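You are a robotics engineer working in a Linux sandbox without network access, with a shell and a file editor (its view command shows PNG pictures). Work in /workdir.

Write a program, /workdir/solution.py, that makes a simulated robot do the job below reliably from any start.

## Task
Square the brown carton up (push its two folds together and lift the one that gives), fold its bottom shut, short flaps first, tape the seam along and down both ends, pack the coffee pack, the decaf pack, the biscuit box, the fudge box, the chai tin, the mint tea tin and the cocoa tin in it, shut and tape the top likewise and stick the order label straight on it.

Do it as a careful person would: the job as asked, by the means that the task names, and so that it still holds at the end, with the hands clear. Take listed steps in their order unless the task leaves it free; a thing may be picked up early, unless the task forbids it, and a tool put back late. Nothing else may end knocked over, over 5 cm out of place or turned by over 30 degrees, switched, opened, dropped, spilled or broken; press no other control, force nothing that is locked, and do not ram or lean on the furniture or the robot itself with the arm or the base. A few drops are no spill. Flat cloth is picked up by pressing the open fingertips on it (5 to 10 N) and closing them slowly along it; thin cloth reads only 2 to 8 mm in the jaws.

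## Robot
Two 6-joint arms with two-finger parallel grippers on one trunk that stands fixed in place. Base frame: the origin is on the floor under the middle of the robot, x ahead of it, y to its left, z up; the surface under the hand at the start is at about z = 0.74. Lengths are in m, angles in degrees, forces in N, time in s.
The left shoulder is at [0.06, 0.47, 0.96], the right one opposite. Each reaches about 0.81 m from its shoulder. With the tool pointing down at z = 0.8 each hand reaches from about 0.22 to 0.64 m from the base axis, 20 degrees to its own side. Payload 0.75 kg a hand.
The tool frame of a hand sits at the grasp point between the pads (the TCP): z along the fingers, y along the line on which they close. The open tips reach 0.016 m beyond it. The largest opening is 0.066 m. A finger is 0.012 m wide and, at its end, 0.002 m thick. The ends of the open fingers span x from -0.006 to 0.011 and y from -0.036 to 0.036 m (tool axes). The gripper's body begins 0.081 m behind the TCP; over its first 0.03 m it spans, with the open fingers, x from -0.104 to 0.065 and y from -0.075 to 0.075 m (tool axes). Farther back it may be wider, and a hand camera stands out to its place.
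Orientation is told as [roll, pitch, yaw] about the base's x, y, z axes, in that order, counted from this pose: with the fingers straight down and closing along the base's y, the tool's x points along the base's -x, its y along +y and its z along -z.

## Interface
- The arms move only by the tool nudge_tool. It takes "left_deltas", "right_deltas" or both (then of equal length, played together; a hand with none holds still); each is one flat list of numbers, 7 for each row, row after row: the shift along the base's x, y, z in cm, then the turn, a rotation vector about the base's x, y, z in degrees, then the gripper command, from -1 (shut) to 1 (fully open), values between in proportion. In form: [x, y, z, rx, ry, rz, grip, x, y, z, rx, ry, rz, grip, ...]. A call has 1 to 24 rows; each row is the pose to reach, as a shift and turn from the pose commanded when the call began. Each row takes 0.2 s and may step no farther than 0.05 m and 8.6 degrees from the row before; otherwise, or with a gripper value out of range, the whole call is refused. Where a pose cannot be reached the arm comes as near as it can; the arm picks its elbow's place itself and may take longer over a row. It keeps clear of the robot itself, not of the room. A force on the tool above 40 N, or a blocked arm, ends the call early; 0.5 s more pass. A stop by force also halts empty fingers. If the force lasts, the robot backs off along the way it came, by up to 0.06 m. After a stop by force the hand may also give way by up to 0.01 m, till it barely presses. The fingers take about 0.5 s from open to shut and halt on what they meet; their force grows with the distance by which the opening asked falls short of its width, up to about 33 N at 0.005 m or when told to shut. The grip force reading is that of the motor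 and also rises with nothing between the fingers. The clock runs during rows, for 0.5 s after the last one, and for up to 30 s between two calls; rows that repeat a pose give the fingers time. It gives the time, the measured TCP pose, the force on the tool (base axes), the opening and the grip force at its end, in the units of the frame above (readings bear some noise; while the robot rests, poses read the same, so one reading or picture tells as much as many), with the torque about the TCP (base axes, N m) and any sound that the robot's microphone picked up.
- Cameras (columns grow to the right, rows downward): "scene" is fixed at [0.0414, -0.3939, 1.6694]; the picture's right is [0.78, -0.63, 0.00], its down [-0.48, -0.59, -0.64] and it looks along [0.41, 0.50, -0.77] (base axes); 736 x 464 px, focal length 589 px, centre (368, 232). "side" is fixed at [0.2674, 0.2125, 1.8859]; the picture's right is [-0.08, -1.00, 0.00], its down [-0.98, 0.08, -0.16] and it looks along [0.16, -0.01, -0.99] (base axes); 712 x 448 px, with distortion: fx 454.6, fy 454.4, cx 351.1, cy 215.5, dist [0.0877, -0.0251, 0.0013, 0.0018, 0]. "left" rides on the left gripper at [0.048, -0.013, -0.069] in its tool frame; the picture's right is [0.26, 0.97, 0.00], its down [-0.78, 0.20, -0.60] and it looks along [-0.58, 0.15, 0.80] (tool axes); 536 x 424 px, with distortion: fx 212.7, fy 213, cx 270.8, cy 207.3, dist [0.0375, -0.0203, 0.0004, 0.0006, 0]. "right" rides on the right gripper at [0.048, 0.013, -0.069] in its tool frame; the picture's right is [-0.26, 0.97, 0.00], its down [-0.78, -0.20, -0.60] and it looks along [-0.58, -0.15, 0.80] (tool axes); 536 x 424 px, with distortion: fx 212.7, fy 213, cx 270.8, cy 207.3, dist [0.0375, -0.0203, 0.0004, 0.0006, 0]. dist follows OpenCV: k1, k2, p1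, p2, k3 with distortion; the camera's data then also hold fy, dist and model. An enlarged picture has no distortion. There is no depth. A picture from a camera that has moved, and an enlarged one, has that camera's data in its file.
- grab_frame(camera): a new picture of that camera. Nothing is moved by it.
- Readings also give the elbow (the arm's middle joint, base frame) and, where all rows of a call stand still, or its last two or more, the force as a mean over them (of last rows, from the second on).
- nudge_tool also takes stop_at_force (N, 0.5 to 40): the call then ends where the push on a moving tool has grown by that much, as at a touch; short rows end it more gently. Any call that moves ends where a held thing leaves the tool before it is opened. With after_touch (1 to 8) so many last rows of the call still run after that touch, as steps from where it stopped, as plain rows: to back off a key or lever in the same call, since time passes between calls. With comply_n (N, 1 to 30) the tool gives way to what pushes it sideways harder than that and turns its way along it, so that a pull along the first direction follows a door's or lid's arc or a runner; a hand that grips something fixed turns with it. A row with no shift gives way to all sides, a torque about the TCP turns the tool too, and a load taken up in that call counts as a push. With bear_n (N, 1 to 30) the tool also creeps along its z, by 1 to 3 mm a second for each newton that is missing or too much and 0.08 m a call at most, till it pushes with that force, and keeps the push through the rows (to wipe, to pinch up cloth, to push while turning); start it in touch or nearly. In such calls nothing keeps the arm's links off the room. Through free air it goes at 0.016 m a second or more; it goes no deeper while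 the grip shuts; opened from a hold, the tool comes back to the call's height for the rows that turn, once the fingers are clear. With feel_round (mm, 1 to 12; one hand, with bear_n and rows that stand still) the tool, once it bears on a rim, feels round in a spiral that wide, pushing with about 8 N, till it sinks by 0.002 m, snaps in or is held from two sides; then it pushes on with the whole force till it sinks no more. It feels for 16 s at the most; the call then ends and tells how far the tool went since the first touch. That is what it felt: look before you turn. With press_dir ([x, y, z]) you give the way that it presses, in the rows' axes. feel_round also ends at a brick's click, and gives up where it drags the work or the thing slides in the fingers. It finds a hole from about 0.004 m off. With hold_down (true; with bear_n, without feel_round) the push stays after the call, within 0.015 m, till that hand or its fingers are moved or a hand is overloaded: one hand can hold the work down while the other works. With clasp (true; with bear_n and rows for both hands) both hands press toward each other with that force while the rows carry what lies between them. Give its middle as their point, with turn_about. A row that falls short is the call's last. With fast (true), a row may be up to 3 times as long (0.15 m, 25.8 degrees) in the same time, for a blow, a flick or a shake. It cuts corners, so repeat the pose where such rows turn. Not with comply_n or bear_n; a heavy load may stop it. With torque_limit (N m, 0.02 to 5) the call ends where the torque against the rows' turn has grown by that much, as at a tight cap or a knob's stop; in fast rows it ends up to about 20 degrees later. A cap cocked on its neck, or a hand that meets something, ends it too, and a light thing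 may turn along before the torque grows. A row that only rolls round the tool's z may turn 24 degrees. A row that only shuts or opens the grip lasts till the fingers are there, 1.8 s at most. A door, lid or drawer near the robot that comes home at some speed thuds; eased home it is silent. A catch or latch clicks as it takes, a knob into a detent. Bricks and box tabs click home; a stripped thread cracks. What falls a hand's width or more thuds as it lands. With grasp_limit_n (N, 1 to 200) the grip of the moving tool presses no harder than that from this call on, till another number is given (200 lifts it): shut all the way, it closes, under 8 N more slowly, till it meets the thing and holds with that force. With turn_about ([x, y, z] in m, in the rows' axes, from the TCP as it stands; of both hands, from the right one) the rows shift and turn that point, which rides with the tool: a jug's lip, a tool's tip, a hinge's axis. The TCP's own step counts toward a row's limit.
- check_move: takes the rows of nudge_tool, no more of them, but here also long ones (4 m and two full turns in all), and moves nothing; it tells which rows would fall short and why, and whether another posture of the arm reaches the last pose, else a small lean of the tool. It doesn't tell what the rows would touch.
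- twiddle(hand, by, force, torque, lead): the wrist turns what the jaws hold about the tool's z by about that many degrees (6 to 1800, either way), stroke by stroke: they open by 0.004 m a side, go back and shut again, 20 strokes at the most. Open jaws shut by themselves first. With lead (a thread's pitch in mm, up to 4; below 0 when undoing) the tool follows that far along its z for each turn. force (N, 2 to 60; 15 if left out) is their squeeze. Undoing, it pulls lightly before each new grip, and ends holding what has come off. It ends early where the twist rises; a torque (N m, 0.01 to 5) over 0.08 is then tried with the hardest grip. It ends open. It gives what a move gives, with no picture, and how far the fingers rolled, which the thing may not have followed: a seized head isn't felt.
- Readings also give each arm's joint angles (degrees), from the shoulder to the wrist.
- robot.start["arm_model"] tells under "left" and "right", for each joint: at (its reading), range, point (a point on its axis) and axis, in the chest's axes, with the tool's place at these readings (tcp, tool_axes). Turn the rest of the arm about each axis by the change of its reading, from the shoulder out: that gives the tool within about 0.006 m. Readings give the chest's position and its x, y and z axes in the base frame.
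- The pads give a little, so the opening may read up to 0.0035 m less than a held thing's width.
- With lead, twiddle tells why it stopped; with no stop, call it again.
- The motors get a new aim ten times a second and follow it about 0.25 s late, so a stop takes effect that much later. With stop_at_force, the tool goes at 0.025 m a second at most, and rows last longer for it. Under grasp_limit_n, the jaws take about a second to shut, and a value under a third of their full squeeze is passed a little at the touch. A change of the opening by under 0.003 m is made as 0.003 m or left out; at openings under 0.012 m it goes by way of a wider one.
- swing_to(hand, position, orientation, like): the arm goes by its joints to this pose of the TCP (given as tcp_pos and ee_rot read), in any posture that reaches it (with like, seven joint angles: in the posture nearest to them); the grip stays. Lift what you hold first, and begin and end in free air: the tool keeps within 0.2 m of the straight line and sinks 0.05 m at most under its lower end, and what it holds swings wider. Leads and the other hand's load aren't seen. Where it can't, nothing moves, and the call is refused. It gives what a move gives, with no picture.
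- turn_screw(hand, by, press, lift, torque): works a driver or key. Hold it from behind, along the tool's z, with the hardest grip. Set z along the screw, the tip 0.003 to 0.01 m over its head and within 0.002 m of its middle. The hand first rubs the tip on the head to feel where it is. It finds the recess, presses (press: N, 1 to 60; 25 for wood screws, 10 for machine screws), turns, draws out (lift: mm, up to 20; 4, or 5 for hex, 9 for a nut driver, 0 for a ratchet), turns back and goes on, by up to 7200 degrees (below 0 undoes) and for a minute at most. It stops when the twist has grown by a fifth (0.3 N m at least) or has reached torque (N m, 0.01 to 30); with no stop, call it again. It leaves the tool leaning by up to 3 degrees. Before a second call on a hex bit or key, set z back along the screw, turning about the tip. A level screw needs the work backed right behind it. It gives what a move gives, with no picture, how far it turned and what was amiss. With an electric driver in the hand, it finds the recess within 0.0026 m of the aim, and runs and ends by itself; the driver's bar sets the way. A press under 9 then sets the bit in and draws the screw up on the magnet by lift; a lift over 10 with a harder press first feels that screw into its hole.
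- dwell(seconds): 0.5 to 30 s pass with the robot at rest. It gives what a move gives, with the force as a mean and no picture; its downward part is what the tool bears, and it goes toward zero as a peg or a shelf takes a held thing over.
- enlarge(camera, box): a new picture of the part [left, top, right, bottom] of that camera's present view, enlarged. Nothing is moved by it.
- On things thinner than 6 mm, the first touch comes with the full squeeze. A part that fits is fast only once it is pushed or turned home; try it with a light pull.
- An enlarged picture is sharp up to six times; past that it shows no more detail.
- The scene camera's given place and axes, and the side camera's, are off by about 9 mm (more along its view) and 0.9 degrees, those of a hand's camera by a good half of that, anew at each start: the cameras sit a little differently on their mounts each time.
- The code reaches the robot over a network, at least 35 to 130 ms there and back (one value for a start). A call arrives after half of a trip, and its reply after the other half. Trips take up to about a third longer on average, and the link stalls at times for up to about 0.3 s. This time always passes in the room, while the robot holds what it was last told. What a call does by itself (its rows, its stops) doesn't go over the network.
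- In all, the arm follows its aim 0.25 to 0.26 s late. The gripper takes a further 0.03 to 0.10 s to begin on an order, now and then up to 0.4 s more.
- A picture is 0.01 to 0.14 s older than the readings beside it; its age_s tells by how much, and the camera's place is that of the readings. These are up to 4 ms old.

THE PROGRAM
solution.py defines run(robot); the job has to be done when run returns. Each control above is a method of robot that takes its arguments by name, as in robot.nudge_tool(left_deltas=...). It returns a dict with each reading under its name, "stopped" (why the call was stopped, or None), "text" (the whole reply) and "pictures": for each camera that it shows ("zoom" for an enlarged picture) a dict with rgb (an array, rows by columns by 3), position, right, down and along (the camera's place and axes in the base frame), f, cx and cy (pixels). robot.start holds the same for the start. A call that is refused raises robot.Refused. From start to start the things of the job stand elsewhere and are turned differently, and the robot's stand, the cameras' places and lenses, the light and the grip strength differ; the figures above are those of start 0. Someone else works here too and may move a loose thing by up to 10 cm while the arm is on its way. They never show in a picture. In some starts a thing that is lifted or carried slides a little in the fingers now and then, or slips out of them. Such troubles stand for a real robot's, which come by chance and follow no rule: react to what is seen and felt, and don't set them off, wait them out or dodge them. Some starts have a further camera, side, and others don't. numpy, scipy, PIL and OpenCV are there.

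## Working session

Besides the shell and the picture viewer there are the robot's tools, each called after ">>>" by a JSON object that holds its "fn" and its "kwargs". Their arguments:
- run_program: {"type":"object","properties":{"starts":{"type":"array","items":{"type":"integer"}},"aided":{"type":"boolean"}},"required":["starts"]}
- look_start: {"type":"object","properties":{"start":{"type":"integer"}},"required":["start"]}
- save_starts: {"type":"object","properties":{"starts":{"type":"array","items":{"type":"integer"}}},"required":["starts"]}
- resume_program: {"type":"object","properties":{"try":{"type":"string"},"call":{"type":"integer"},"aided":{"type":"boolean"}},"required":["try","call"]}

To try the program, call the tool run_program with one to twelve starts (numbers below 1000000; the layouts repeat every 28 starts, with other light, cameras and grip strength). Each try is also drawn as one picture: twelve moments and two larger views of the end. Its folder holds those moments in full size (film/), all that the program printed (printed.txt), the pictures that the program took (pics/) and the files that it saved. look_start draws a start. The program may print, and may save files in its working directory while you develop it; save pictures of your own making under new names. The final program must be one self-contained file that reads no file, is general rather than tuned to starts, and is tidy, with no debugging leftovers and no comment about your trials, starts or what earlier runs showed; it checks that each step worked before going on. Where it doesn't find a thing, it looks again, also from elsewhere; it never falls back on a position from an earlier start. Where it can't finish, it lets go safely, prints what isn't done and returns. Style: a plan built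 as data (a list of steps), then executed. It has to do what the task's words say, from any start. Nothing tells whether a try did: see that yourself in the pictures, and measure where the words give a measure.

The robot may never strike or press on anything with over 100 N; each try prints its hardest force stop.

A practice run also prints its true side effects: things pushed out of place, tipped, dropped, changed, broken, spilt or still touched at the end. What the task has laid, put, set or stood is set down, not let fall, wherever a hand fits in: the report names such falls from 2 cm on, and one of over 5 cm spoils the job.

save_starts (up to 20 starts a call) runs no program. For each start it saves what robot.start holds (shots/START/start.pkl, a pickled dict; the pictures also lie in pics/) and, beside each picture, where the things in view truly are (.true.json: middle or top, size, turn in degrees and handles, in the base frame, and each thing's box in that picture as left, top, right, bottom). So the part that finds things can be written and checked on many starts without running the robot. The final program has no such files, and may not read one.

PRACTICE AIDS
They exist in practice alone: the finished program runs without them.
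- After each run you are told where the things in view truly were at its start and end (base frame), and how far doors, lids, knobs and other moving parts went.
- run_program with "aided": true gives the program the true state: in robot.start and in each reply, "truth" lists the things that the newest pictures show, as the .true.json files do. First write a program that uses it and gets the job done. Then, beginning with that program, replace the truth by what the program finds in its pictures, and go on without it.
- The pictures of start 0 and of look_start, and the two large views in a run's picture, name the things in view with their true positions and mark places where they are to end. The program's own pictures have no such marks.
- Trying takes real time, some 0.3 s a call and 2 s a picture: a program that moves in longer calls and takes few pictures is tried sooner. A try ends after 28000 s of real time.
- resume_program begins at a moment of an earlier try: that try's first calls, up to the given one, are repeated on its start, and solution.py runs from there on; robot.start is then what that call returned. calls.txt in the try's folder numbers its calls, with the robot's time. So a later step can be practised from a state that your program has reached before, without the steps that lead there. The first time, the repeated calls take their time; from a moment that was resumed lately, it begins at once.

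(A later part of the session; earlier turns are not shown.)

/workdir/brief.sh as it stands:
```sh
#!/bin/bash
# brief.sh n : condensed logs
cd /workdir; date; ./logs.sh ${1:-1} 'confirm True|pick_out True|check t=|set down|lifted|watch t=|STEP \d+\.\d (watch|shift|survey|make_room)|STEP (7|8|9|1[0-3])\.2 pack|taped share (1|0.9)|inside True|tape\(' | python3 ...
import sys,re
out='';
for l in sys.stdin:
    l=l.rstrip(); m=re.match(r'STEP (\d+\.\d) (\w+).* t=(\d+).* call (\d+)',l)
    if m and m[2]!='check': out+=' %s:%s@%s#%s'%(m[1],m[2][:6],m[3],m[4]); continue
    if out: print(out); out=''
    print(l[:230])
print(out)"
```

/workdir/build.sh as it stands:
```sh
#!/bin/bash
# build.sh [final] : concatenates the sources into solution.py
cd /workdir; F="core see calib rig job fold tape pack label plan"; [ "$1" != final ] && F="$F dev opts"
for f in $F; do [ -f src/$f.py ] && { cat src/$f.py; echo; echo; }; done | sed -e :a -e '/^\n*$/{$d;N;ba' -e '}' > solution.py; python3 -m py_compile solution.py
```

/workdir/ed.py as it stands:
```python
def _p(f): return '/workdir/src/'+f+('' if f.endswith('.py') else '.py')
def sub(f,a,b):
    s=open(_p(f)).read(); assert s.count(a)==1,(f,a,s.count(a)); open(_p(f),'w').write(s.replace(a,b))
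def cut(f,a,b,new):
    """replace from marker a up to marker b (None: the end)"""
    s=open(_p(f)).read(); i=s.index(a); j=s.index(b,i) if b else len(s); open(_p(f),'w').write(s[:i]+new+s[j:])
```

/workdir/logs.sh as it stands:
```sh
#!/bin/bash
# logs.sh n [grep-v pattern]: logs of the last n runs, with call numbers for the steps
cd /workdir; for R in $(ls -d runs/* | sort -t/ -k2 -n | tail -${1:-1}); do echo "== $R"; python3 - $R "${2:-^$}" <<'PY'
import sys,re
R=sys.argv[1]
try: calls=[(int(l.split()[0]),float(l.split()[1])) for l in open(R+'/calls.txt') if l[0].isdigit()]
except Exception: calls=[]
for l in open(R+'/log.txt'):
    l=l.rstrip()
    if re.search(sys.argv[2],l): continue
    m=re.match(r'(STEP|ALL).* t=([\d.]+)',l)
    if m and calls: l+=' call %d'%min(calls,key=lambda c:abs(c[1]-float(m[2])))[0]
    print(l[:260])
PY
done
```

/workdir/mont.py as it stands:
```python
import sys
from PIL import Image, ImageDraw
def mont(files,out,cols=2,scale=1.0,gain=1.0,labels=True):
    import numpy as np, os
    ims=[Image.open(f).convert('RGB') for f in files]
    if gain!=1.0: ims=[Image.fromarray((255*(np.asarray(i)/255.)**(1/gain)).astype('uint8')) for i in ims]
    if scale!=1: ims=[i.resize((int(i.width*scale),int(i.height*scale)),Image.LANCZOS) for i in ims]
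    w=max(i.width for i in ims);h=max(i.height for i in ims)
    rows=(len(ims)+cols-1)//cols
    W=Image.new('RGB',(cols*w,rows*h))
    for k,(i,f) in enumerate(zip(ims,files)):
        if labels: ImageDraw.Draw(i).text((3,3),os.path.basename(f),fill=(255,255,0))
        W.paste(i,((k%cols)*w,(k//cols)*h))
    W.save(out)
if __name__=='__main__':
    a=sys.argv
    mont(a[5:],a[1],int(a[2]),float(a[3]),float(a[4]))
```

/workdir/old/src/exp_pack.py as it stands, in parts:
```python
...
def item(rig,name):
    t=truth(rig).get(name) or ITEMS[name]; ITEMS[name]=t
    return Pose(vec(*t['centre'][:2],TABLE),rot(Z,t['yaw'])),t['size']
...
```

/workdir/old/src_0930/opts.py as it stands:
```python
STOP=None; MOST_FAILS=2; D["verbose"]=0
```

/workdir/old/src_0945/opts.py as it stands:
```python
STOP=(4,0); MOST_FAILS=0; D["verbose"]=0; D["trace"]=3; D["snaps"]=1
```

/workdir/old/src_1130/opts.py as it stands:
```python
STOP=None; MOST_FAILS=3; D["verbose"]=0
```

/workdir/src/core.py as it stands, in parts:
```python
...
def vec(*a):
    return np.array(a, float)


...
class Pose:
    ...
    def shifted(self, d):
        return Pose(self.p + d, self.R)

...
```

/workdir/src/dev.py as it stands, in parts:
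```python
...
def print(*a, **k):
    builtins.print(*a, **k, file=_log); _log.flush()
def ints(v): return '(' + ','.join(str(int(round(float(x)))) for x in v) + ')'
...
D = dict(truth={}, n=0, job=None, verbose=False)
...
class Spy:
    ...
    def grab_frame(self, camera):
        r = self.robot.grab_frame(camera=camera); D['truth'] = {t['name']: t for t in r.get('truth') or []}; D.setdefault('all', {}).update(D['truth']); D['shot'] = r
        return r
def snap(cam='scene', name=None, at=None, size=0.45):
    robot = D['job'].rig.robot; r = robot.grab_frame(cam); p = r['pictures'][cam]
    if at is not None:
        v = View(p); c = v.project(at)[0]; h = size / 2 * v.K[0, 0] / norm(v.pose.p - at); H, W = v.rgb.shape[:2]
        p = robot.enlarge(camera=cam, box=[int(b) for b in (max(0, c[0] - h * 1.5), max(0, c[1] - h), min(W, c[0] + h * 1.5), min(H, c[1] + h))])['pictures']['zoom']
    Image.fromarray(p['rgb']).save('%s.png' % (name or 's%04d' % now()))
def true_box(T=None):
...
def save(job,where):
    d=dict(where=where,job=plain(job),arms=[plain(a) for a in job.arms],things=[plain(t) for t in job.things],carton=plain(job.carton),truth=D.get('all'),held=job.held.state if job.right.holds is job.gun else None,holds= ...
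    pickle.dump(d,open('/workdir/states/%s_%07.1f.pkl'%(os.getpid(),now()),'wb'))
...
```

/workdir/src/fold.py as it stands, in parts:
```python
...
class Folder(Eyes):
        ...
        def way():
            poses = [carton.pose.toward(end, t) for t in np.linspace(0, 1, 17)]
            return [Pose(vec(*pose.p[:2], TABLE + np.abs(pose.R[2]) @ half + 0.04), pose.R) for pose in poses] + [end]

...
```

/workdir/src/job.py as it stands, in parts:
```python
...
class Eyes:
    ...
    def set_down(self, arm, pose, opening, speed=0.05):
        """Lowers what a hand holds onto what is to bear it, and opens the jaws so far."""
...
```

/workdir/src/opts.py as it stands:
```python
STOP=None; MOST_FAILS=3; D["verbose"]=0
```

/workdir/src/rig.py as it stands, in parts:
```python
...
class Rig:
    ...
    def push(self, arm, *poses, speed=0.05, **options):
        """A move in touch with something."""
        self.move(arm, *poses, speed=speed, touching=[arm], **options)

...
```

```bash
cd /workdir && sed -i 's|^cd /workdir; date;|[ ${1:-1} -gt 12 ] \&\& { echo "n is a COUNT of last runs"; exit; }\ncd /workdir; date;|' brief.sh && sed -i '2i [ ${1:-1} -gt 12 ] \&\& { echo "n is a COUNT of last runs"; exit; }' logs.sh && cat src/pack.py && sed -n '/STEP 7.0/,/STEP 14.0/p' runs/152_start12/log.txt | grep -v "watch\|shift" | cut -c1-120 | head -40
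```

```text
# ---------------------------------------------------------------- the job: packing

PACKING_YAW, FLOOR, WORK_RADIUS = -55, -0.0965, 0.165
SLOTS = {"coffee pack": (-0.055, 0.058), "decaf pack": (0.055, 0.058), "biscuit box": (-0.045, -0.058), "fudge box": (0.06, -0.058),
         "chai tin": (0.06, -0.003), "mint tea tin": (0, -0.003), "cocoa tin": (-0.06, -0.003)}


def way_down(pose):
    """The poses by which a hand comes to a good."""
    return [pose.back(0.08).shifted(0.025 * Z), pose.back(0.022).shifted(0.015 * Z), pose]


def pushed_round(item, end, side, angle):
    """A good's pose once a push on a long side, near an end, has turned it so far."""
    pivot = -end * X * (0.27 * norm(item.size[:2])) ** 2 / (item.size[0] / 2 - 0.011)
    return item.pose.turned(Z, -end * side * angle, item.pose @ pivot)


def way_round(item, end, side, angle, axes):
    """The poses by which shut fingers with these axes push a good round."""
    def hand(share, off=0.0, up=0.0):
        pose = pushed_round(item, end, side, angle * share)
        off += 0.006 + max(0.0, 0.014 * side * pose.R[:, 1] @ axes[:, 2] / -axes[2, 2])
        return fingertip(pose @ (item.size * vec(end / 2, side / 2, 1) + vec(-0.011 * end, side * off, up - 0.014)), axes)
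    return [hand(0, 0.01, 0.03).back(0.06), hand(0, 0.01, 0.025), hand(0, 0.01), *map(hand, np.linspace(0, 1, 5)), hand(1, 0.008, 0.02).back(0.05)]


def way_in(arm, top, item, grasp):
    """The best way of a good from above the carton into its slot, with its score; goods along a wall go in tilted."""
    (x, y), options = SLOTS[item.name], []
    row = round(y / 0.06)
    for yaw, tilt, dx in product((0, 180), (20, 24, 28) if row else (0,), (0, -0.008, 0.008)):
        slot = Pose((x + dx, y, FLOOR + 0.003), rot(Z, yaw)).turned(X, row * tilt, vec(0, y - row * item.size[1] / 2, FLOOR + 0.003))
        hull = slot @ grasp @ HAND_HULL
        fit = (vec(LENGTH, WIDTH) / 2 - np.abs(hull[hull[:, 2] < FLAP + 0.012, :2])).min()
        if fit > 0.005:
            low = top @ slot @ grasp
            above = [low.shifted(0.22 * Z).turned(np.cross(low.p - arm.shoulder, Z), turn) for turn in (0, 10, 20, 30)]
            way = [next((pose for pose in above if arm.slack(pose) > 5), above[-1]), low.shifted(0.11 * Z), low]
            options.append((less(ease(arm, way, enough=6), abs(dx) / 0.01 + tilt / 15 - min(fit, 0.012) / 0.0015), way))
    return max((option for option in options if option[0] is not None), key=lambda option: option[0], default=None)


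def packing_carton():
    """The carton as it is to stand for packing."""
    carton = Carton()
    carton.lying = False
    carton.arrange(np.r_[SPOT, PACKING_YAW, 90, np.full(4, 90), np.zeros(4)])
    return carton


class Packer(Taper):
    """Moves the goods."""

    def picks(self, item, blocks, pose=None):
        """The free ways to take a good by its long sides: (score, (arm, the good's turn that the grasp is told in, grasp))."""
        spare = 0.4 * (item.size[0] - item.size[1])
        for arm in self.arms:
            room = self.rig.clearance(arm, 0.064, blocks)
            for along, tilt, yaw in product({0.0, -spare, spare}, (0, -12, 12, -24, 24, -33, 33, -41, 41, -48, 48), range(0, 360, item.period)):
                turn, grasp = Pose(R=rot(Z, yaw)), fingertip(vec(along, 0, item.size[2] - 0.018), tool_axes(lean(tilt, 0), Y))
                way = way_down((pose or item.pose) @ turn @ grasp)
                score = ease(arm, way[::-1]) and room(way[0]) > 0.01 and ease(arm, way[:0:-1], room, 8)
                if score:
                    yield score - abs(along) / 0.01 - 2 * (tilt / 30) ** 2, (arm, turn, grasp)

    def turns(self, item, blocks):
        """The free ways to turn a good on the table so that it can then be gripped: (score, (arm, manner))."""
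        for end, side, angle in product((1, -1), (1, -1), (25, 40, 55, 70)):
            pose = pushed_round(item, end, side, angle)
            then = gap_to(blocks[1:], pose @ item.balls[:, :3]) > 0.028 and sorted(score for score, _ in self.picks(item, blocks, pose))
            for arm in self.arms if then else []:
                room, out = self.rig.clearance(arm, 0, blocks), unit((item.pose.p - arm.shoulder) * vec(1, 1, 0))
                for tilt, roll in product((15, 25, 33, 40), (1, -1)):
                    manner = end, side, angle, tool_axes(out * math.tan(math.radians(tilt)) - Z, roll * np.cross(Z, out))
                    way = way_round(item, *manner)
                    score = ease(arm, way) and ease(arm, way, room, 6)
                    if score:
                        yield score + then[-1] + min(len(then), 12) / 2 - tilt / 8 - angle / 30, (arm, manner)

    def plan_packing(self, item, carton):
        """The best pick that takes a good straight into a carton, if there is one."""
        best = (-np.inf, None)
        for score, (arm, turn, grasp) in sorted(self.picks(item, self.obstacles(item, self.carton) + carton.bulk()), key=lambda pick: -pick[0]):
            way = score + 14 > best[0] and way_in(arm, carton.top, item, grasp)
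            if way and score + way[0] > best[0]:
                best = (score + way[0], (arm, turn, grasp))
        return best[1]

    def lift(self, item, choose):
        """Takes a good up by the pick that `choose` gives; gives the arm that has it."""
        rig = self.rig

        def plan():
            arm, turn, grasp = pick = choose()
            self.stand_back(rig.other(arm))
            return {arm: way_down(item.pose @ turn @ grasp)[:2]}, pick

        arm, turn, grasp = self.approach(item, plan)
        way = way_down(item.pose @ turn @ grasp)
        rig.move(arm, way[1], way[2], speed=0.08)
        if not -0.008 < rig.grip(arm, 0, hold=9, grasp_limit_n=12) - item.size[1] < 0.007:
            raise Failed("the %s isn't between the fingers" % item.name)
        item.on_table = False
        arm.carry(item, grasp.inv())
        rig.push(arm, way[1], way[0], speed=0.1)
        return arm

    def turn(self, item):
        """Turns a far good with a fingertip till it points to the arm."""
        rig = self.rig

        def plan():
            arm, manner = best_of(self.turns(item, self.obstacles(item)), "reach the " + item.name)
            self.stand_back(rig.other(arm))
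            return {arm: way_round(item, *manner)[:2]}, (arm, manner)

        arm, manner = self.approach(item, plan)
        way = way_round(item, *manner)
        rig.grip(arm, 0, grasp_limit_n=200)
        rig.move(arm, way[1], way[2], speed=0.06)
        rig.push(arm, *way[3:], speed=0.04)
        item.arrange(place_of(pushed_round(item, *manner[:3])))
        self.find(item)

    def spare_place(self, arm, busy):
        """The hand's way to a free place, outside some circles, from where the good that it holds can be packed."""
        item, carton, blocks = arm.holds, self.carton, self.obstacles()[1:]
        room, came_from = self.rig.clearance(arm, 0.066, blocks), item.state
        busy = busy + [(SPOT, WORK_RADIUS + 0.06)] + [(carton.state[:2] + (0, y), 0.13) for y in (-0.3, 0.17) if carton.lying]
        spots = [vec(x, y, TABLE) for x in np.arange(0.29, 0.63, 0.025) for y in np.arange(-0.45, 0.56, 0.025)
                 if all(norm(at - (x, y)) > radius for at, radius in busy)]
        cost = lambda spot: (norm(spot[:2] - came_from[:2]) - 5 * min(gap_to(blocks, [spot]), 0.09)
                             + 3 * max(0.55, min(norm((spot - other.shoulder)[:2]) for other in self.arms)))
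        for spot in sorted(spots, key=cost)[:80]:
            for yaw in range(0, 360, 30):
                item.arrange([*spot[:2], yaw])
                way = way_down(item.pose @ arm.in_hand.inv())
                free = gap_to(blocks, item.pose @ item.balls[:, :3]) > 0.045 and ease(arm, way[::-1])
                if free and (ease(arm, way, room) or 0) > 7 and self.plan_packing(item, packing_carton()):
                    return way
        raise Failed("there is no place for the " + item.name)

    def put_aside(self, arm, *busy):
        way = self.spare_place(arm, list(busy))
        self.rig.travel({arm: way[:2]})
        self.rig.settle(arm)
        self.set_down(arm, way[2], 0.066)
        self.rig.move(arm, way[1], way[0], speed=0.12)

    def can_move(self, item, blocks):
        return any(self.picks(item, blocks)) or any(self.turns(item, blocks))

    def fetch(self, item):
        """Brings a good to where it is out of the way and easier to pack from, or else the neighbour that hems it in."""
        busy = []
        if not self.can_move(item, self.obstacles(item)):
            busy.append((item.state[:2], 0.25))
            near = sorted((other for other in self.goods.values() if other is not item and other.on_table and other.gap(item.state) < 0.2
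                           and self.can_move(other, self.obstacles(other))), key=lambda other: other.gap(item.state))
            item = next((other for other in near if self.can_move(item, self.obstacles(item, other))), (near + [item])[0])
        if any(self.picks(item, self.obstacles(item))):
            self.put_aside(self.lift(item, lambda: best_of(self.picks(item, self.obstacles(item)), "take the " + item.name)), *busy)
        else:
            self.turn(item)

    def in_the_way(self):
        """The goods that lie where the carton is to be worked on, or that no hand could get at once it stands there."""
        blocks = ROOM + packing_carton().bulk()
        return [item for item in self.goods.values() if item.gap(SPOT) < WORK_RADIUS or not self.can_move(item, blocks)]

    def make_room(self):
        for item in self.in_the_way():
            for _ in range(3):
                if item in self.in_the_way():
                    self.fetch(item)

    def has_room(self):
        return not self.in_the_way()

    def pack(self, name):
        rig, item, carton = self.rig, self.goods[name], self.carton

        def choose():
            for _ in range(4):
                pick = self.plan_packing(item, carton)
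                if pick:
                    return pick
                self.fetch(item)
            raise Failed("there is no way to pack the " + name)

        arm = self.lift(item, choose)
        way = way_in(arm, carton.top, item, arm.in_hand.inv())[1]
        rig.travel({arm: way[:1]})
        if not self.confirm(carton, [rig.look(rig.other(arm))]):
            raise Failed("the carton has moved")
        rig.move(arm, way[1], speed=0.12)
        rig.settle(arm)
        self.set_down(arm, way[2], item.size[1] + 0.008, speed=0.08)
        item.on_table = False
        rig.push(arm, way[1], way[0], speed=0.12)

    def sees_inside(self, item):
        """Looks down into the carton for a good."""
        floor = self.carton.top @ Pose(FLOOR * Z)
        for arm in self.arms:
            for x, y, z in ((0, 0.01, 0.34), (-0.05, 0.04, 0.33), (0.03, 0.07, 0.33)):
                pose = self.rig.vantage(arm, floor.p, [floor.p + vec(x, y * arm.side, z)])
                if pose:
                    self.rig.travel({arm: [pose, pose]}, grip=1)
                    views = [self.rig.look(arm)]
                    for area in (around(floor @ (*SLOTS[item.name], 0), 0.02), around(floor.p, 0.11)):
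                        place, fit = search(views, item, area)
                        if fit > 0.4 and np.all(np.abs(floor.inv() @ vec(*place[:2], TABLE))[:2] < (LENGTH / 2 - 0.01, WIDTH / 2 - 0.01)):
                            return True
            self.stand_back(arm)
        return False

    def is_packed(self, name):
        """Looks for a good where it was left, in the carton or on the table, and if it isn't seen there, in the other place."""
        item = self.goods[name]
        here, there = (self.seek, self.sees_inside) if item.on_table else (self.sees_inside, self.seek)
        if not here(item) and there(item):
            item.on_table = not item.on_table
        return not item.on_table
STEP 7.2 pack coffee pack t=328.1
   confirm True q0.80 coff(-3,-1,0)
   confirm True q0.80 coff(-3,-1,0)
   confirm True q0.93 coff(-4,-1,0)
   lifted coffee pack t=342 left g(28,0,30) z(-41,0,-91) o47.5
   spare place coffee pack (315,175,30)
   set down t=348.3 | l p(337,190,770) e(-2,1,0) r0.2 F(0,0,1) o65.9
   confirm True q0.92 coff(-3,-1,0)
   confirm True q0.92 coff(-3,-1,0)
   confirm True q0.93 coff(-3,0,0)
   lifted coffee pack t=361 left g(2,0,32) z(0,0,-100) o47.5
   set down t=370.0 | l p(404,15,783) e(2,6,-6) r0.5 F(4,-6,0) o55.8
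   inside True fit 0.64 at(-47,51,-79) yaw 0 tilt 0
STEP 8.2 pack decaf pack t=381.6
   confirm True q0.90 deca(-2,-2,0)
   confirm True q0.91 deca(-2,-1,0)
   lifted decaf pack t=394 left g(-23,0,32) z(41,0,-91) o47.5
   set down t=404.3 | l p(444,-46,787) e(-2,5,-3) r0.4 F(-4,8,2) o56.5
  >> t=412.6 heard: thud
   inside True fit 0.53 at(84,41,-72) yaw -78 tilt 90
STEP 9.2 pack biscuit box t=416.3
   confirm True q0.89 bisc(-2,-1,0)
   confirm True q0.73 bisc(-2,-1,0)
   lifted biscuit box t=428 left g(2,0,28) z(0,0,-100) o43.2
   set down t=438.3 | l p(335,-35,782) e(-7,1,-4) r0.4 F(1,0,1) o53.3
   inside True fit 0.54 at(-46,-56,-81) yaw 0 tilt 0
STEP 10.2 pack fudge box t=449.7
   turn fudge box (580,40,75)
   confirm True q0.88 fudg(-3,-3,0)
   pick_out True q0.69 fudg(-4,-3,1)
   confirm True q0.69 fudg(-4,-3,1)
   pick_out True q0.89 fudg(-3,-2,0)
   turned t=469 (526,70,78)
   confirm True q0.90 fudg(-3,-3,0)
   confirm True q0.88 fudg(-3,-2,0)
   lifted fudge box t=488 left g(-16,0,26) z(41,0,-91) o43.6
   set down t=498.9 | l p(391,-104,791) e(-2,1,7) r0.7 F(-5,7,2) o52.6
   inside True fit 0.88 at(56,-57,-82) yaw 0 tilt 0
STEP 11.2 pack chai tin t=510.0
   confirm True q0.81 chai(-2,0,0)
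```

```bash
cd /workdir && awk '$2>393 && $2<417' runs/152_start12/calls.txt | tr '\n' ';'; grep -n "STEP 8\." runs/152_start12/log.txt; cat logs.sh | tail -12 | head -20
```

```text
239 394.3 s nudge_tool;240 397.4 s nudge_tool;241 397.5 s grab_frame;242 399.2 s nudge_tool;243 400.1 s nudge_tool;244 400.9 s nudge_tool;245 403.1 s nudge_tool;246 404.3 s nudge_tool;247 407.1 s nudge_tool;248 412.6 s nudge_tool;249 412.7 s grab_frame;250 416.3 s nudge_tool;251 416.4 s grab_frame;252 416.5 s grab_frame;54:STEP 8.0 watch  t=377.9
56:STEP 8.1 shift -55 t=381.6
57:STEP 8.2 pack decaf pack t=381.6
import sys,re
R=sys.argv[1]
try: calls=[(int(l.split()[0]),float(l.split()[1])) for l in open(R+'/calls.txt') if l[0].isdigit()]
except Exception: calls=[]
for l in open(R+'/log.txt'):
    l=l.rstrip()
    if re.search(sys.argv[2],l): continue
    m=re.match(r'(STEP|ALL).* t=([\d.]+)',l)
    if m and calls: l+=' call %d'%min(calls,key=lambda c:abs(c[1]-float(m[2])))[0]
    print(l[:260])
PY
done
```

```bash
cd /workdir && cat > peek.py <<'EOF'
STOP=None; MOST_FAILS=0
def restore(job): return (0,0)
def experiment(job):
    r=job.rig.robot; r.grab_frame('scene'); T=dict(D['truth'])
    for c in ('side','left','right'):
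        try: p=r.grab_frame(c); T.update(D['truth']); Image.fromarray(p['pictures'][c]['rgb']).save('p_%s.png'%c)
        except Exception as e: print(e)
    b=true_box(T)
    if b: print('box%s x%s phi%.0f'%(ints(1000*b[0].p),ints(100*b[0].R[:,0]),b[1]),b[2])
    print([(a.name,ints(1000*a.pose.p),ints(100*a.pose.R[:,2]),ints(a.force),a.opening) for a in job.arms])
    for k,t in T.items():
        if any(w in k for w in globals().get('WHAT',())): print(k,t['centre'],t['yaw'],t.get('tilt'))
    snap('scene','p_scene',globals().get('AT') or (b[0].p if b else vec(0.4,0,0.8)),0.5)
EOF
cp peek.py src/opts.py; echo 'WHAT=("decaf","coffee")' >> src/opts.py; ./build.sh
```

```text
(no output)
```

>>> {"fn": "resume_program", "kwargs": {"try": "152_start12", "call": 247, "aided": true}}

```text
start 12: the program ran to its end; ended at 408 s after 6 calls; force stops 0; side effects: tp decaf is still touched; picture: runs/153_start12/film.png
truly, at the start (base frame, m): brown carton middle [0.404, -0.045, 0.742], turned -87.0 degrees; coffee pack middle [0.385, 0.144, 0.757], turned -180.0 degrees; brown carton inside top [0.359, -0.047, 0.828], turned -87.0 degrees; decaf pack middle [0.41, 0.262, 0.757], turned -63.0 degrees; biscuit box middle [0.572, 0.379, 0.755], turned 175.0 degrees; fudge box middle [0.581, 0.043, 0.754], turned 75.0 degrees; chai tin middle [0.292, 0.344, 0.758], turned -31.0 degrees; mint tea tin middle [0.555, 0.261, 0.758], turned -97.0 degrees; cocoa tin middle [0.501, 0.178, 0.758], turned 166.0 degrees; order label middle [0.758, -0.345, 0.815], turned -107.0 degrees; brown carton left bottom flap middle [0.312, -0.014, 0.749], turned to 0.0 degrees (shut 90.0, open 0.0); brown carton front bottom flap middle [0.31, -0.05, 0.742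], turned to 0.0 degrees (shut 90.0, open 0.0); brown carton left wall middle [0.402, -0.01, 0.749], turned to 2.0 degrees (shut 90.0, open 0.0); brown carton back bottom flap middle [0.319, -0.219, 0.752], turned to 0.0 degrees (shut 90.0, open 0.0); brown carton back wall middle [0.412, -0.215, 0.752], turned to 178.0 degrees (shut 90.0, open 0.0); brown carton left top flap middle [0.492, -0.005, 0.749], turned to 0.0 degrees (shut 90.0, open 0.0)
truly, at the end (base frame, m): brown carton middle [0.468, 0.01, 0.792], turned -53.0 degrees; coffee pack middle [0.412, 0.025, 0.764], turned 127.0 degrees; decaf pack middle [0.478, -0.064, 0.981], turned -23.0 degrees; biscuit box middle [0.572, 0.379, 0.755], turned 175.0 degrees; fudge box middle [0.581, 0.043, 0.754], turned 75.0 degrees; chai tin middle [0.292, 0.344, 0.758], turned -31.0 degrees; mint tea tin middle [0.555, 0.261, 0.758], turned -97.0 degrees; cocoa tin middle [0.501, 0.178, 0.758], turned 166.0 degrees; order label middle [0.758, -0.345, 0.815], turned -107.0 degrees; brown carton front top flap middle [0.468, 0.01, 0.886], turned to -0.1 degrees (shut 90.0, open 0.0); brown carton right top flap middle [0.473, -0.142, 0.882], turned to -0.0 degrees (shut 90.0, open 0.0); brown carton back top flap middle [0.333, -0.098, 0.886], turned to 1.3 degrees (shut 90.0, open 0.0); brown carton left top flap middle [0.327, 0.053, 0.882], turned to 0.0 degrees (shut 90.0, open 0.0); brown carton right wall middle [0.473, -0.142, 0.792], turned to 88.1 degrees (shut 90.0, open 0.0); brown carton back wall middle [0.332, -0.098, 0.792], turned to 91.9 degrees (shut 90.0, open 0.0); brown carton right bottom flap middle [0.446, -0.108, 0.746], turned to 90.0 degrees (shut 90.0, open 0.0)
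truly, parts that move: brown carton left bottom flap turns from 90 (shut) to 0 (open) degrees: 0 at the start, 0 to 154.5 on the way, 90 at the end; brown carton front bottom flap turns from 90 (shut) to 0 (open) degrees: 0 at the start, 0 to 90.4 on the way, 90.3 at the end; brown carton left wall turns from 90 (shut) to 0 (open) degrees: 2 at the start, 2 to 135 on the way, 88.1 at the end; brown carton back bottom flap turns from 90 (shut) to 0 (open) degrees: 0 at the start, -0.8 to 90.4 on the way, 90.2 at the end; brown carton back wall turns from 90 (shut) to 0 (open) degrees: 178 at the start, 45 to 178 on the way, 91.9 at the end; brown carton left top flap turns from 90 (shut) to 0 (open) degrees: 0 at the start, 0 to 0 on the way, 0 at the end; brown carton front top flap turns from 90 (shut) to 0 (open) degrees: 0 at the start, -0.1 to 1.9 on the way, -0.1 at the end; brown carton back top flap turns from 90 (shut) to 0 (open) degrees: 0 at the start, -0.3 to 1.4 on the way, 1.3 at the end
```

```bash
cd /workdir && cat runs/153*/log.txt; python3 mont.py v/a.png 2 0.9 1.2 runs/153*/p_*.png
```

```text
box(400,-44,792) x(-60,80,0) phi88 {'frontT': 0, 'rightT': 0, 'backT': 1, 'leftT': 0, 'rightB': 90}
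[('left', '(446,-59,1002)', '(69,-19,-70)', '(4,-4,-3)', 0.0562), ('right', '(394,-316,1078)', '(-2,81,-59)', '(-2,0,1)', 0.0659)]
coffee pack [0.412, 0.025, 0.764] 127.0 0
decaf pack [0.478, -0.064, 0.98] -23.0 41
```

View /workdir/v/a.png

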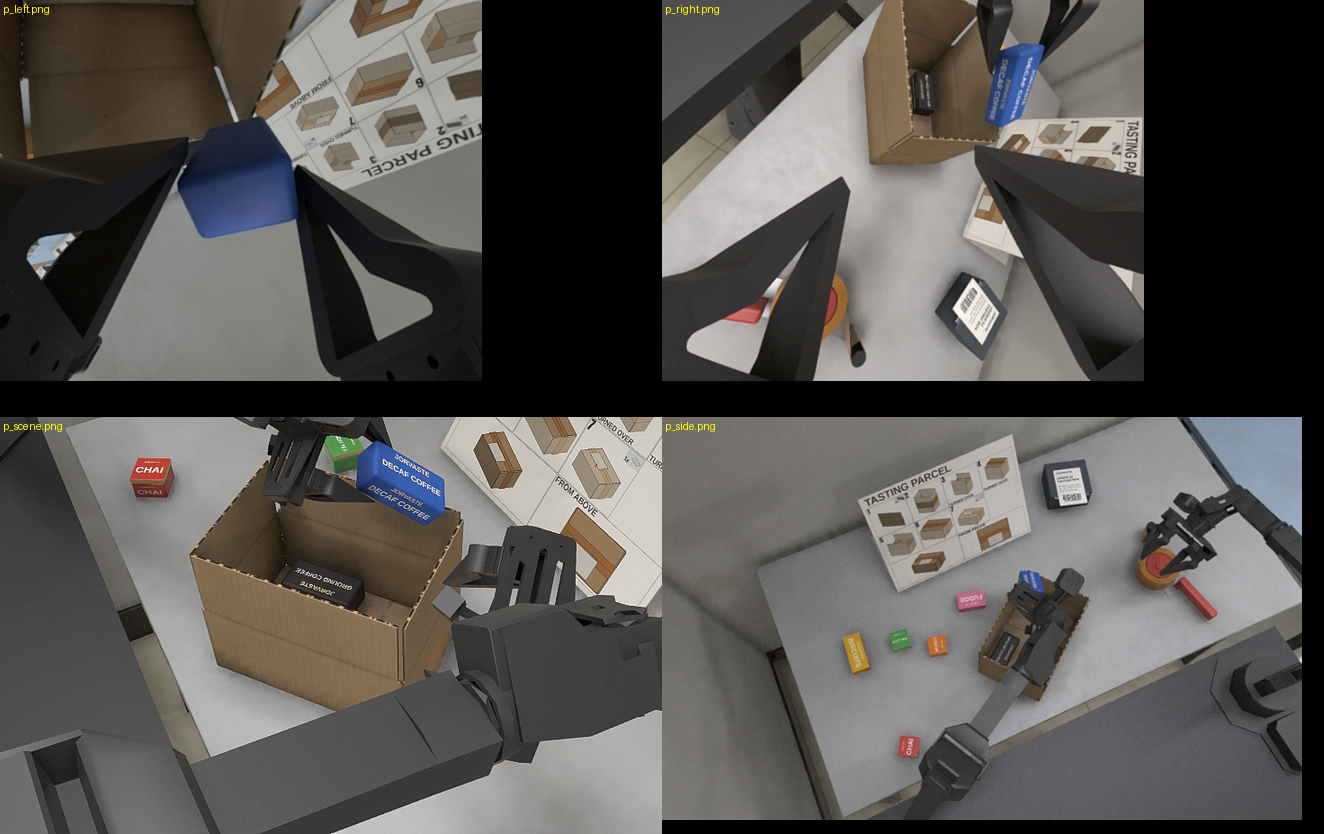

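```bash
cd /workdir && cat > /tmp/e.py <<'EOF'
from ed import *
sub('pack','''        self.set_down(arm, way[2], item.size[1] + 0.008, speed=0.08)
        item.on_table = False
        rig.push(arm, way[1], way[0], speed=0.12)
''','''        upright = (way[2] @ arm.in_hand).R[:, 2]
        self.set_down(arm, way[2], 0.066 if upright[2] < 0.99 else item.size[1] + 0.008, speed=0.08)
        item.on_table = False
        rig.push(arm, way[2].shifted(0.022 * upright), way[1], way[0], speed=0.12)
''')
EOF
./py /tmp/e.py; cat src/tape.py; sed -n '/STEP 16.2/,/FAILED/p' runs/152_start12/log.txt | cut -c1-150;  sed -n '/STEP 5.1/,/FAILED/p' runs/152_start10/log.txt | cut -c1-150 | head -20
```

```text
# ---------------------------------------------------------------- the job: taping

GUN_HANDLE = vec(-0.052, -0.017, 0.029)
GUN_GRIP = Pose(GUN_HANDLE, tool_axes(lean(48, 0), -Y))
ROLLER = 0.012  # its radius
TAIL = 0.043  # how far the tape goes down each end


class HeldGun(Thing):
    """The gun in a hand; its state is how far it has slid and turned in the fingers."""

    def __init__(self, gun, arm):
        super().__init__(gun.name, gun.parts, gun.blocks)
        self.gun, self.arm = gun, arm
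        self.arrange(np.zeros(6))

    def arrange(self, state):
        self.state = np.array(state, float)
        self.arm.carry(self.gun, GUN_GRIP.inv() @ Pose(GUN_HANDLE + state[:3], from_turn(state[3:])) @ Pose(-GUN_HANDLE))
        self.pose = self.arm.pose @ self.arm.in_hand

    def hand_for(self, top, x, z, pitch):
        """The tool pose that has the gun upright over the seam, nose down by a pitch, with its roller at x, z."""
        return top @ Pose((x, 0, z), rot(Y, pitch) @ rot(X, 90)) @ Pose(-self.gun.contact) @ self.arm.in_hand.inv()


class Taper(Folder):
    """Works the tape gun."""

    def over_gun(self, pose):
        """The hand's poses, by height, over its pose at the lying gun; a little askew if the wrist can't turn so far."""
        over = lambda twist: lambda height: pose.turned(Z, twist).shifted(height * Z)
        return best_of([(less(ease(self.right, [over(twist)(0.09), over(twist)(0)], enough=3), abs(twist) / 10), over(twist))
                        for twist in range(-12, 13, 2)], "reach the gun")

    def take_gun(self):
        rig, right, gun = self.rig, self.right, self.gun
        over = lambda height: self.over_gun(gun.pose @ GUN_GRIP)(height)
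        self.approach(gun, lambda: ({right: [over(0.09), over(0.05)]}, None))
        rig.move(right, over(0.03), grip=jaws(0.052), speed=0.1)
        rig.move(right, over(0.0), speed=0.08)
        if not 0.017 < rig.grip(right, 0, hold=4, grasp_limit_n=200) < 0.027:
            raise Failed("the gun's handle isn't between the fingers")
        self.held, gun.on_table = HeldGun(gun, right), False
        rig.push(right, right.aim.shifted(0.08 * Z), speed=0.1)
        self.check_gun()

    def check_gun(self):
        """Sees how far the gun has slid and swung in the fingers."""
        views, held, fits = [self.rig.look(self.right)], self.held, []
        known = held.state
        for slide in (0, 0.008, -0.008, 0.016):
            for swing in (0, 7, -7, -14):
                held.arrange(known + vec(slide, 0, 0, 0, swing, 0))
                fits.append((refine(views, held, (0.01, 0.001, 0.005, 1.5, 8, 2)), held.state))
        fit, state = max(fits, key=lambda fit: fit[0])
        held.arrange(state if fit > 0.5 else known)
        if fit <= 0.5:
            raise Failed("the gun isn't in the hand as it should be")

    def put_gun(self):
        """Lays the gun back where it was found."""
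        rig, right, gun = self.rig, self.right, self.gun
        over = lambda height: self.over_gun(gun.pose @ Pose(-self.held.state[0] * X) @ GUN_GRIP)(height)
        for _ in range(3):
            if gun.on_table and np.all(np.abs(wrap(gun.state - self.gun_home)) < (0.02, 0.02, 15)):
                return
            if gun.on_table:
                self.take_gun()
            gun.arrange(self.gun_home)
            rig.travel({right: [over(0.06)]}, speed=0.15, spin=30)
            self.check_gun()
            rig.move(right, over(0.018), speed=0.1)
            rig.settle(right, within=0.003)
            self.set_down(right, over(0.002), 0.052)
            rig.move(right, right.aim.shifted(0.07 * Z), grip=1)
            if not self.confirm(gun, [rig.look(right)]):
                self.find(gun)
        raise Failed("the gun isn't back in its place")

    def roll(self, way, normal=Z, force=0.0, trim=0.0):
        """Rolls the gun through points (x, z, pitch) on a face of the carton, steering it onto the middle.

        The load is trimmed by up to so many newtons to keep up the force.
        """
        rig, left, right, top = self.rig, self.left, self.right, self.carton.top
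        for point in way:
            push = -(force + self.extra) * top.R @ normal
            rig.follow({right: [self.held.hand_for(top, *point).shifted(self.veer * top.R[:, 1])], left: [self.holding]}, speed=0.06, spin=25,
                       touching=self.arms, loads={right: push, left: -16 * Z - 0.3 * push * vec(1, 1, 0)})
            self.extra = np.clip(self.extra + 0.5 * (force - right.felt() @ top.R @ normal), -0.4 * trim, trim)
            self.veer = np.clip(self.veer - 0.6 * (top.inv() @ right.pose @ right.contact)[1], -0.012, 0.012)

    def ease_off(self, point):
        self.extra = self.veer = 0.0
        self.roll([point])

    def hop(self, *way):
        """Takes the gun through the air to its next face."""
        self.rig.move(self.right, *[self.held.hand_for(self.carton.top, *point) for point in way], speed=0.08, spin=25)
        self.check_gun()
        self.rig.move(self.right, self.held.hand_for(self.carton.top, *way[-1]))
        self.rig.settle(self.right, within=0.003)

    def tape(self):
        """Runs the tape up the far end, along the seam and down the near end, and cuts it there."""
        rig, left, right, top = self.rig, self.left, self.right, self.carton.top
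        wall, along = LENGTH / 2 + BOARD + ROLLER, lambda *xs: [(x, ROLLER + BOARD / 2, np.interp(x, [-0.115, 0.115], [35, 60])) for x in xs]
        rig.travel({right: [self.held.hand_for(top, wall + 0.03, 0.0, 72)]}, speed=0.15, spin=30)
        for force in (9, 10.5, 12):
            self.hop((wall + 0.02, 0.004 - TAIL, 78))
            rig.sounds.clear()
            self.roll([(wall, 0.006 - TAIL, 78)] * 2, X, force)
            if "rip" in rig.sounds:
                break
            self.ease_off((wall + 0.02, 0.004 - TAIL, 78))
        else:
            raise Failed("the tape doesn't take on the far end")
        self.roll([(wall, -0.024, 78), (wall, -0.008, 76)], X, force)
        self.ease_off((wall + 0.002, -0.004, 74))
        self.hop((wall + 0.002, 0.022, 68), (0.112, 0.022, 60))
        self.roll(along(0.11, 0.11, 0.085, 0.06, 0.04), Z, 9, 6)
        self.holding = top @ fingertip(vec(-0.02, 0.062, 0), tool_axes(lean(45, -90), -X))
        rig.move(left, left.aim.shifted(0.02 * Z), self.holding.shifted(0.03 * Z + 0.02 * top.R[:, 1]), self.holding.shifted(0.012 * Z), speed=0.1)
        self.roll(along(0.04, 0.01, -0.02, -0.05, -0.08, -0.104), Z, 9, 6)
        self.ease_off((-0.116, 0.018, 34))
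        self.hop((-wall - 0.012, 0.018, 33), (-wall - 0.012, -0.014, 30))
        self.roll([(-wall, z, 30) for z in (-0.014, -0.016, -0.028, 0.003 - TAIL)], -X, 7, 2)
        is_cut = lambda: rig.sounds[-1] == "snap"
        for pitch in (36, 42, 48, 54, 60, 66):
            if not is_cut():
                self.roll([(-wall, 0.007 - TAIL, pitch)], -X, 4)
        self.ease_off((-wall - 0.03, -TAIL, 50))
        rig.move(right, self.held.hand_for(top, -wall - 0.03, 0.04, 50), speed=0.1)
        if not is_cut():
            raise Failed("the tape isn't cut")
        rig.move(left, left.aim.shifted(0.02 * Z), left.aim.back(0.08).shifted(0.03 * Z))

    def is_taped(self):
        """Whether the upper flaps lie shut, with tape along the seam and down both ends."""
        views, top = self.watch(), self.carton.top
        if not self.are_folded(LONG, 82) or taped_share(views, top, SEAM) < 0.85:
            return False
        for end in (1, -1):
            line = [(end * (LENGTH / 2 + BOARD), 0, z) for z in np.linspace(-0.012, -0.03, 7)]
            pose = self.rig.vantage(self.right, top @ line[3], [top @ vec(end * x, -y, z) for x, y, z in
                                                                ((0.25, 0.06, 0.12), (0.22, 0.1, 0.1), (0.2, 0.1, 0.16), (0.19, 0.15, 0.2))])
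            if pose:
                self.rig.travel({self.right: [pose, pose]})
                views = [self.rig.look(self.right)]
            if taped_share(views, top, line) < 0.6:
                return False
        return True
STEP 16.2 take_gun  t=720.8
   confirm True q0.90 tape(-5,-3,1)
   confirm True q0.88 tape(-5,-3,1)
   check t=738 q0.78 gun (1,1,0) [-0.3  3.4  1. ] err (-3,-4,0) yaw 0.4 tilt -0.2
STEP 16.3 tape  t=738.0
   check t=750 q0.88 gun (8,-1,1) [-0.1  5.9  1.3] err (-1,-6,0) yaw 0.3 tilt -0.1
  >> t=752.5 heard: rip, snap, rip
   check t=758 q0.82 gun (16,-1,0) [0.4 8.3 1.7] err (-1,-5,1) yaw 0.2 tilt 0.1
   check t=781 q0.72 gun (16,-1,0) [0.3 8.5 1.4] err (-2,-5,-1) yaw 0.9 tilt 0.3
  >> t=789.3 heard: snap
STEP 16.4 put_gun  t=794.4
   check t=809 q0.88 gun (17,1,-2) [ 0.1 14.4  1. ] err (-3,-4,-1) yaw 1.1 tilt -0.2
   set down t=813.8 | r p(342,-508,767) e(-5,0,-4) r1.6 F(-2,1,0) o51.8
  >> t=814.6 right hand out of reach, approached as far as the arm can: row 1 (row 1: the arm would meet the robot's body; short by 0.036 m and 1.0 de
   FAILED t=814.6 | l p(426,76,942) e(0,0,0) r0.0 F(3,-1,-1) o65.9 | r p(342,-508,767) e(0,0,0) r0.0 F(-3,0,-6) o65.9
STEP 5.1 fold_long  t=208.2
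   watch t=226 m1.00 q0.75 n1 est (403,-44,877) y-16 sh93 U(86,89,90,88) | err(3,2,1) 2.9 up(0,0,-10) phi89 bB=91 fB=90 lB=94 rB=98
STEP 5.2 take_gun  t=226.3
   pick_out True q0.90 tape(-6,-6,0)
   confirm True q0.90 tape(-6,-6,0)
   confirm True q0.90 tape(-6,-6,0)
   confirm True q0.92 tape(-5,-7,0)
   confirm True q0.88 tape(-6,-8,0)
   check t=240 q0.77 gun (-2,0,0) [0.4 1.5 0.4] err (-4,-10,2) yaw 0.2 tilt -0.7
STEP 5.3 tape  t=239.6
   check t=248 q0.77 gun (1,-1,3) [0.2 1.5 0.3] err (0,-12,5) yaw 3.3 tilt 1.2
   check t=253 q0.77 gun (2,-1,2) [0.8 1.9 1.8] err (0,-12,5) yaw 2.7 tilt 0.8
   check t=260 q0.80 gun (3,-1,2) [0.9 1.6 1.7] err (0,-12,6) yaw 2.7 tilt 0.4
   FAILED t=265.8 | l p(341,-16,945) e(-2,4,3) r0.8 F(1,-1,16) o65.6 | r p(544,-85,1100) e(-1,-3,11) r0.9 F(-11,-6,-9) o21.6
STEP 5.1 fold_long  t=294.5
   confirm False m0.94 (-5,10,6) est (397,-45,877) y-24 sh93 U(80,69,89,60) | err(4,-11,1) -5.3 up(0,0,-10) phi89 bB=54 fB=54 lB=94 rB=92
   watch t=300 m0.97 q0.72 n2 est (396,-45,877) y-23 sh93 U(79,66,87,59) | err(3,-11,1) -4.8 up(0,0,-10) phi89 bB=54 fB=54 lB=94 rB=92
   confirm False m0.94 (-5,10,6) est (396,-45,877) y-23 sh93 U(79,66,87,59) | err(3,-11,1) -4.8 up(0,0,-10) phi89 bB=54 fB=54 lB=94 rB=92
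   watch t=308 m0.97 q0.75 n2 est (396,-46,877) y-23 sh93 U(80,65,85,60) | err(4,-12,1) -4.6 up(0,0,-10) phi89 bB=54 fB=54 lB=94 rB=92
   confirm False m0.93 (-5,12,6) est (396,-46,877) y-23 sh93 U(80,65,85,60) | err(4,-12,1) -4.6 up(0,0,-10) phi89 bB=54 fB=54 lB=94 rB=92
```

```bash
cd /workdir; ls; wc -l src/*.py; cat build.sh; cat src/opts.py | head -30
```

```text
__pycache__
brief.sh
build.sh
cal
calib1.py
ed.py
lay.pkl
logs.sh
mont.py
off.py
old
peek.py
pics
py
runs
shots
show.sh
solution.py
src
start0
states
t1.py
t10.py
t11.py
t12.py
t13.py
t14.py
t15.py
t16.py
t17.py
t18.py
t19.py
t2.py
t20.py
t21.py
t22.py
t23.py
t24.py
t25.py
t26.py
t27.py
t28.py
t3.py
t4.py
t5.py
t6.py
t7.py
t8.py
t9.py
tools.py
truecal.pkl
u1.py
u10.py
u2.py
u3.py
u4.py
u5.py
u6.py
u7.py
u8.py
u9.py
uv.py
v
    83 src/calib.py
   246 src/core.py
   202 src/dev.py
   276 src/fold.py
   217 src/job.py
    69 src/label.py
    14 src/opts.py
   226 src/pack.py
    79 src/plan.py
   197 src/rig.py
   446 src/see.py
   153 src/tape.py
  2208 total
#!/bin/bash
# build.sh [final] : concatenates the sources into solution.py
cd /workdir; F="core see calib rig job fold tape pack label plan"; [ "$1" != final ] && F="$F dev opts"
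for f in $F; do [ -f src/$f.py ] && { cat src/$f.py; echo; echo; }; done | sed -e :a -e '/^\n*$/{$d;N;ba' -e '}' > solution.py; python3 -m py_compile solution.py
STOP=None; MOST_FAILS=0
def restore(job): return (0,0)
def experiment(job):
    r=job.rig.robot; r.grab_frame('scene'); T=dict(D['truth'])
    for c in ('side','left','right'):
        try: p=r.grab_frame(c); T.update(D['truth']); Image.fromarray(p['pictures'][c]['rgb']).save('p_%s.png'%c)
        except Exception as e: print(e)
    b=true_box(T)
    if b: print('box%s x%s phi%.0f'%(ints(1000*b[0].p),ints(100*b[0].R[:,0]),b[1]),b[2])
    print([(a.name,ints(1000*a.pose.p),ints(100*a.pose.R[:,2]),ints(a.force),a.opening) for a in job.arms])
    for k,t in T.items():
        if any(w in k for w in globals().get('WHAT',())): print(k,t['centre'],t['yaw'],t.get('tilt'))
    snap('scene','p_scene',globals().get('AT') or (b[0].p if b else vec(0.4,0,0.8)),0.5)
WHAT=("decaf","coffee")
```

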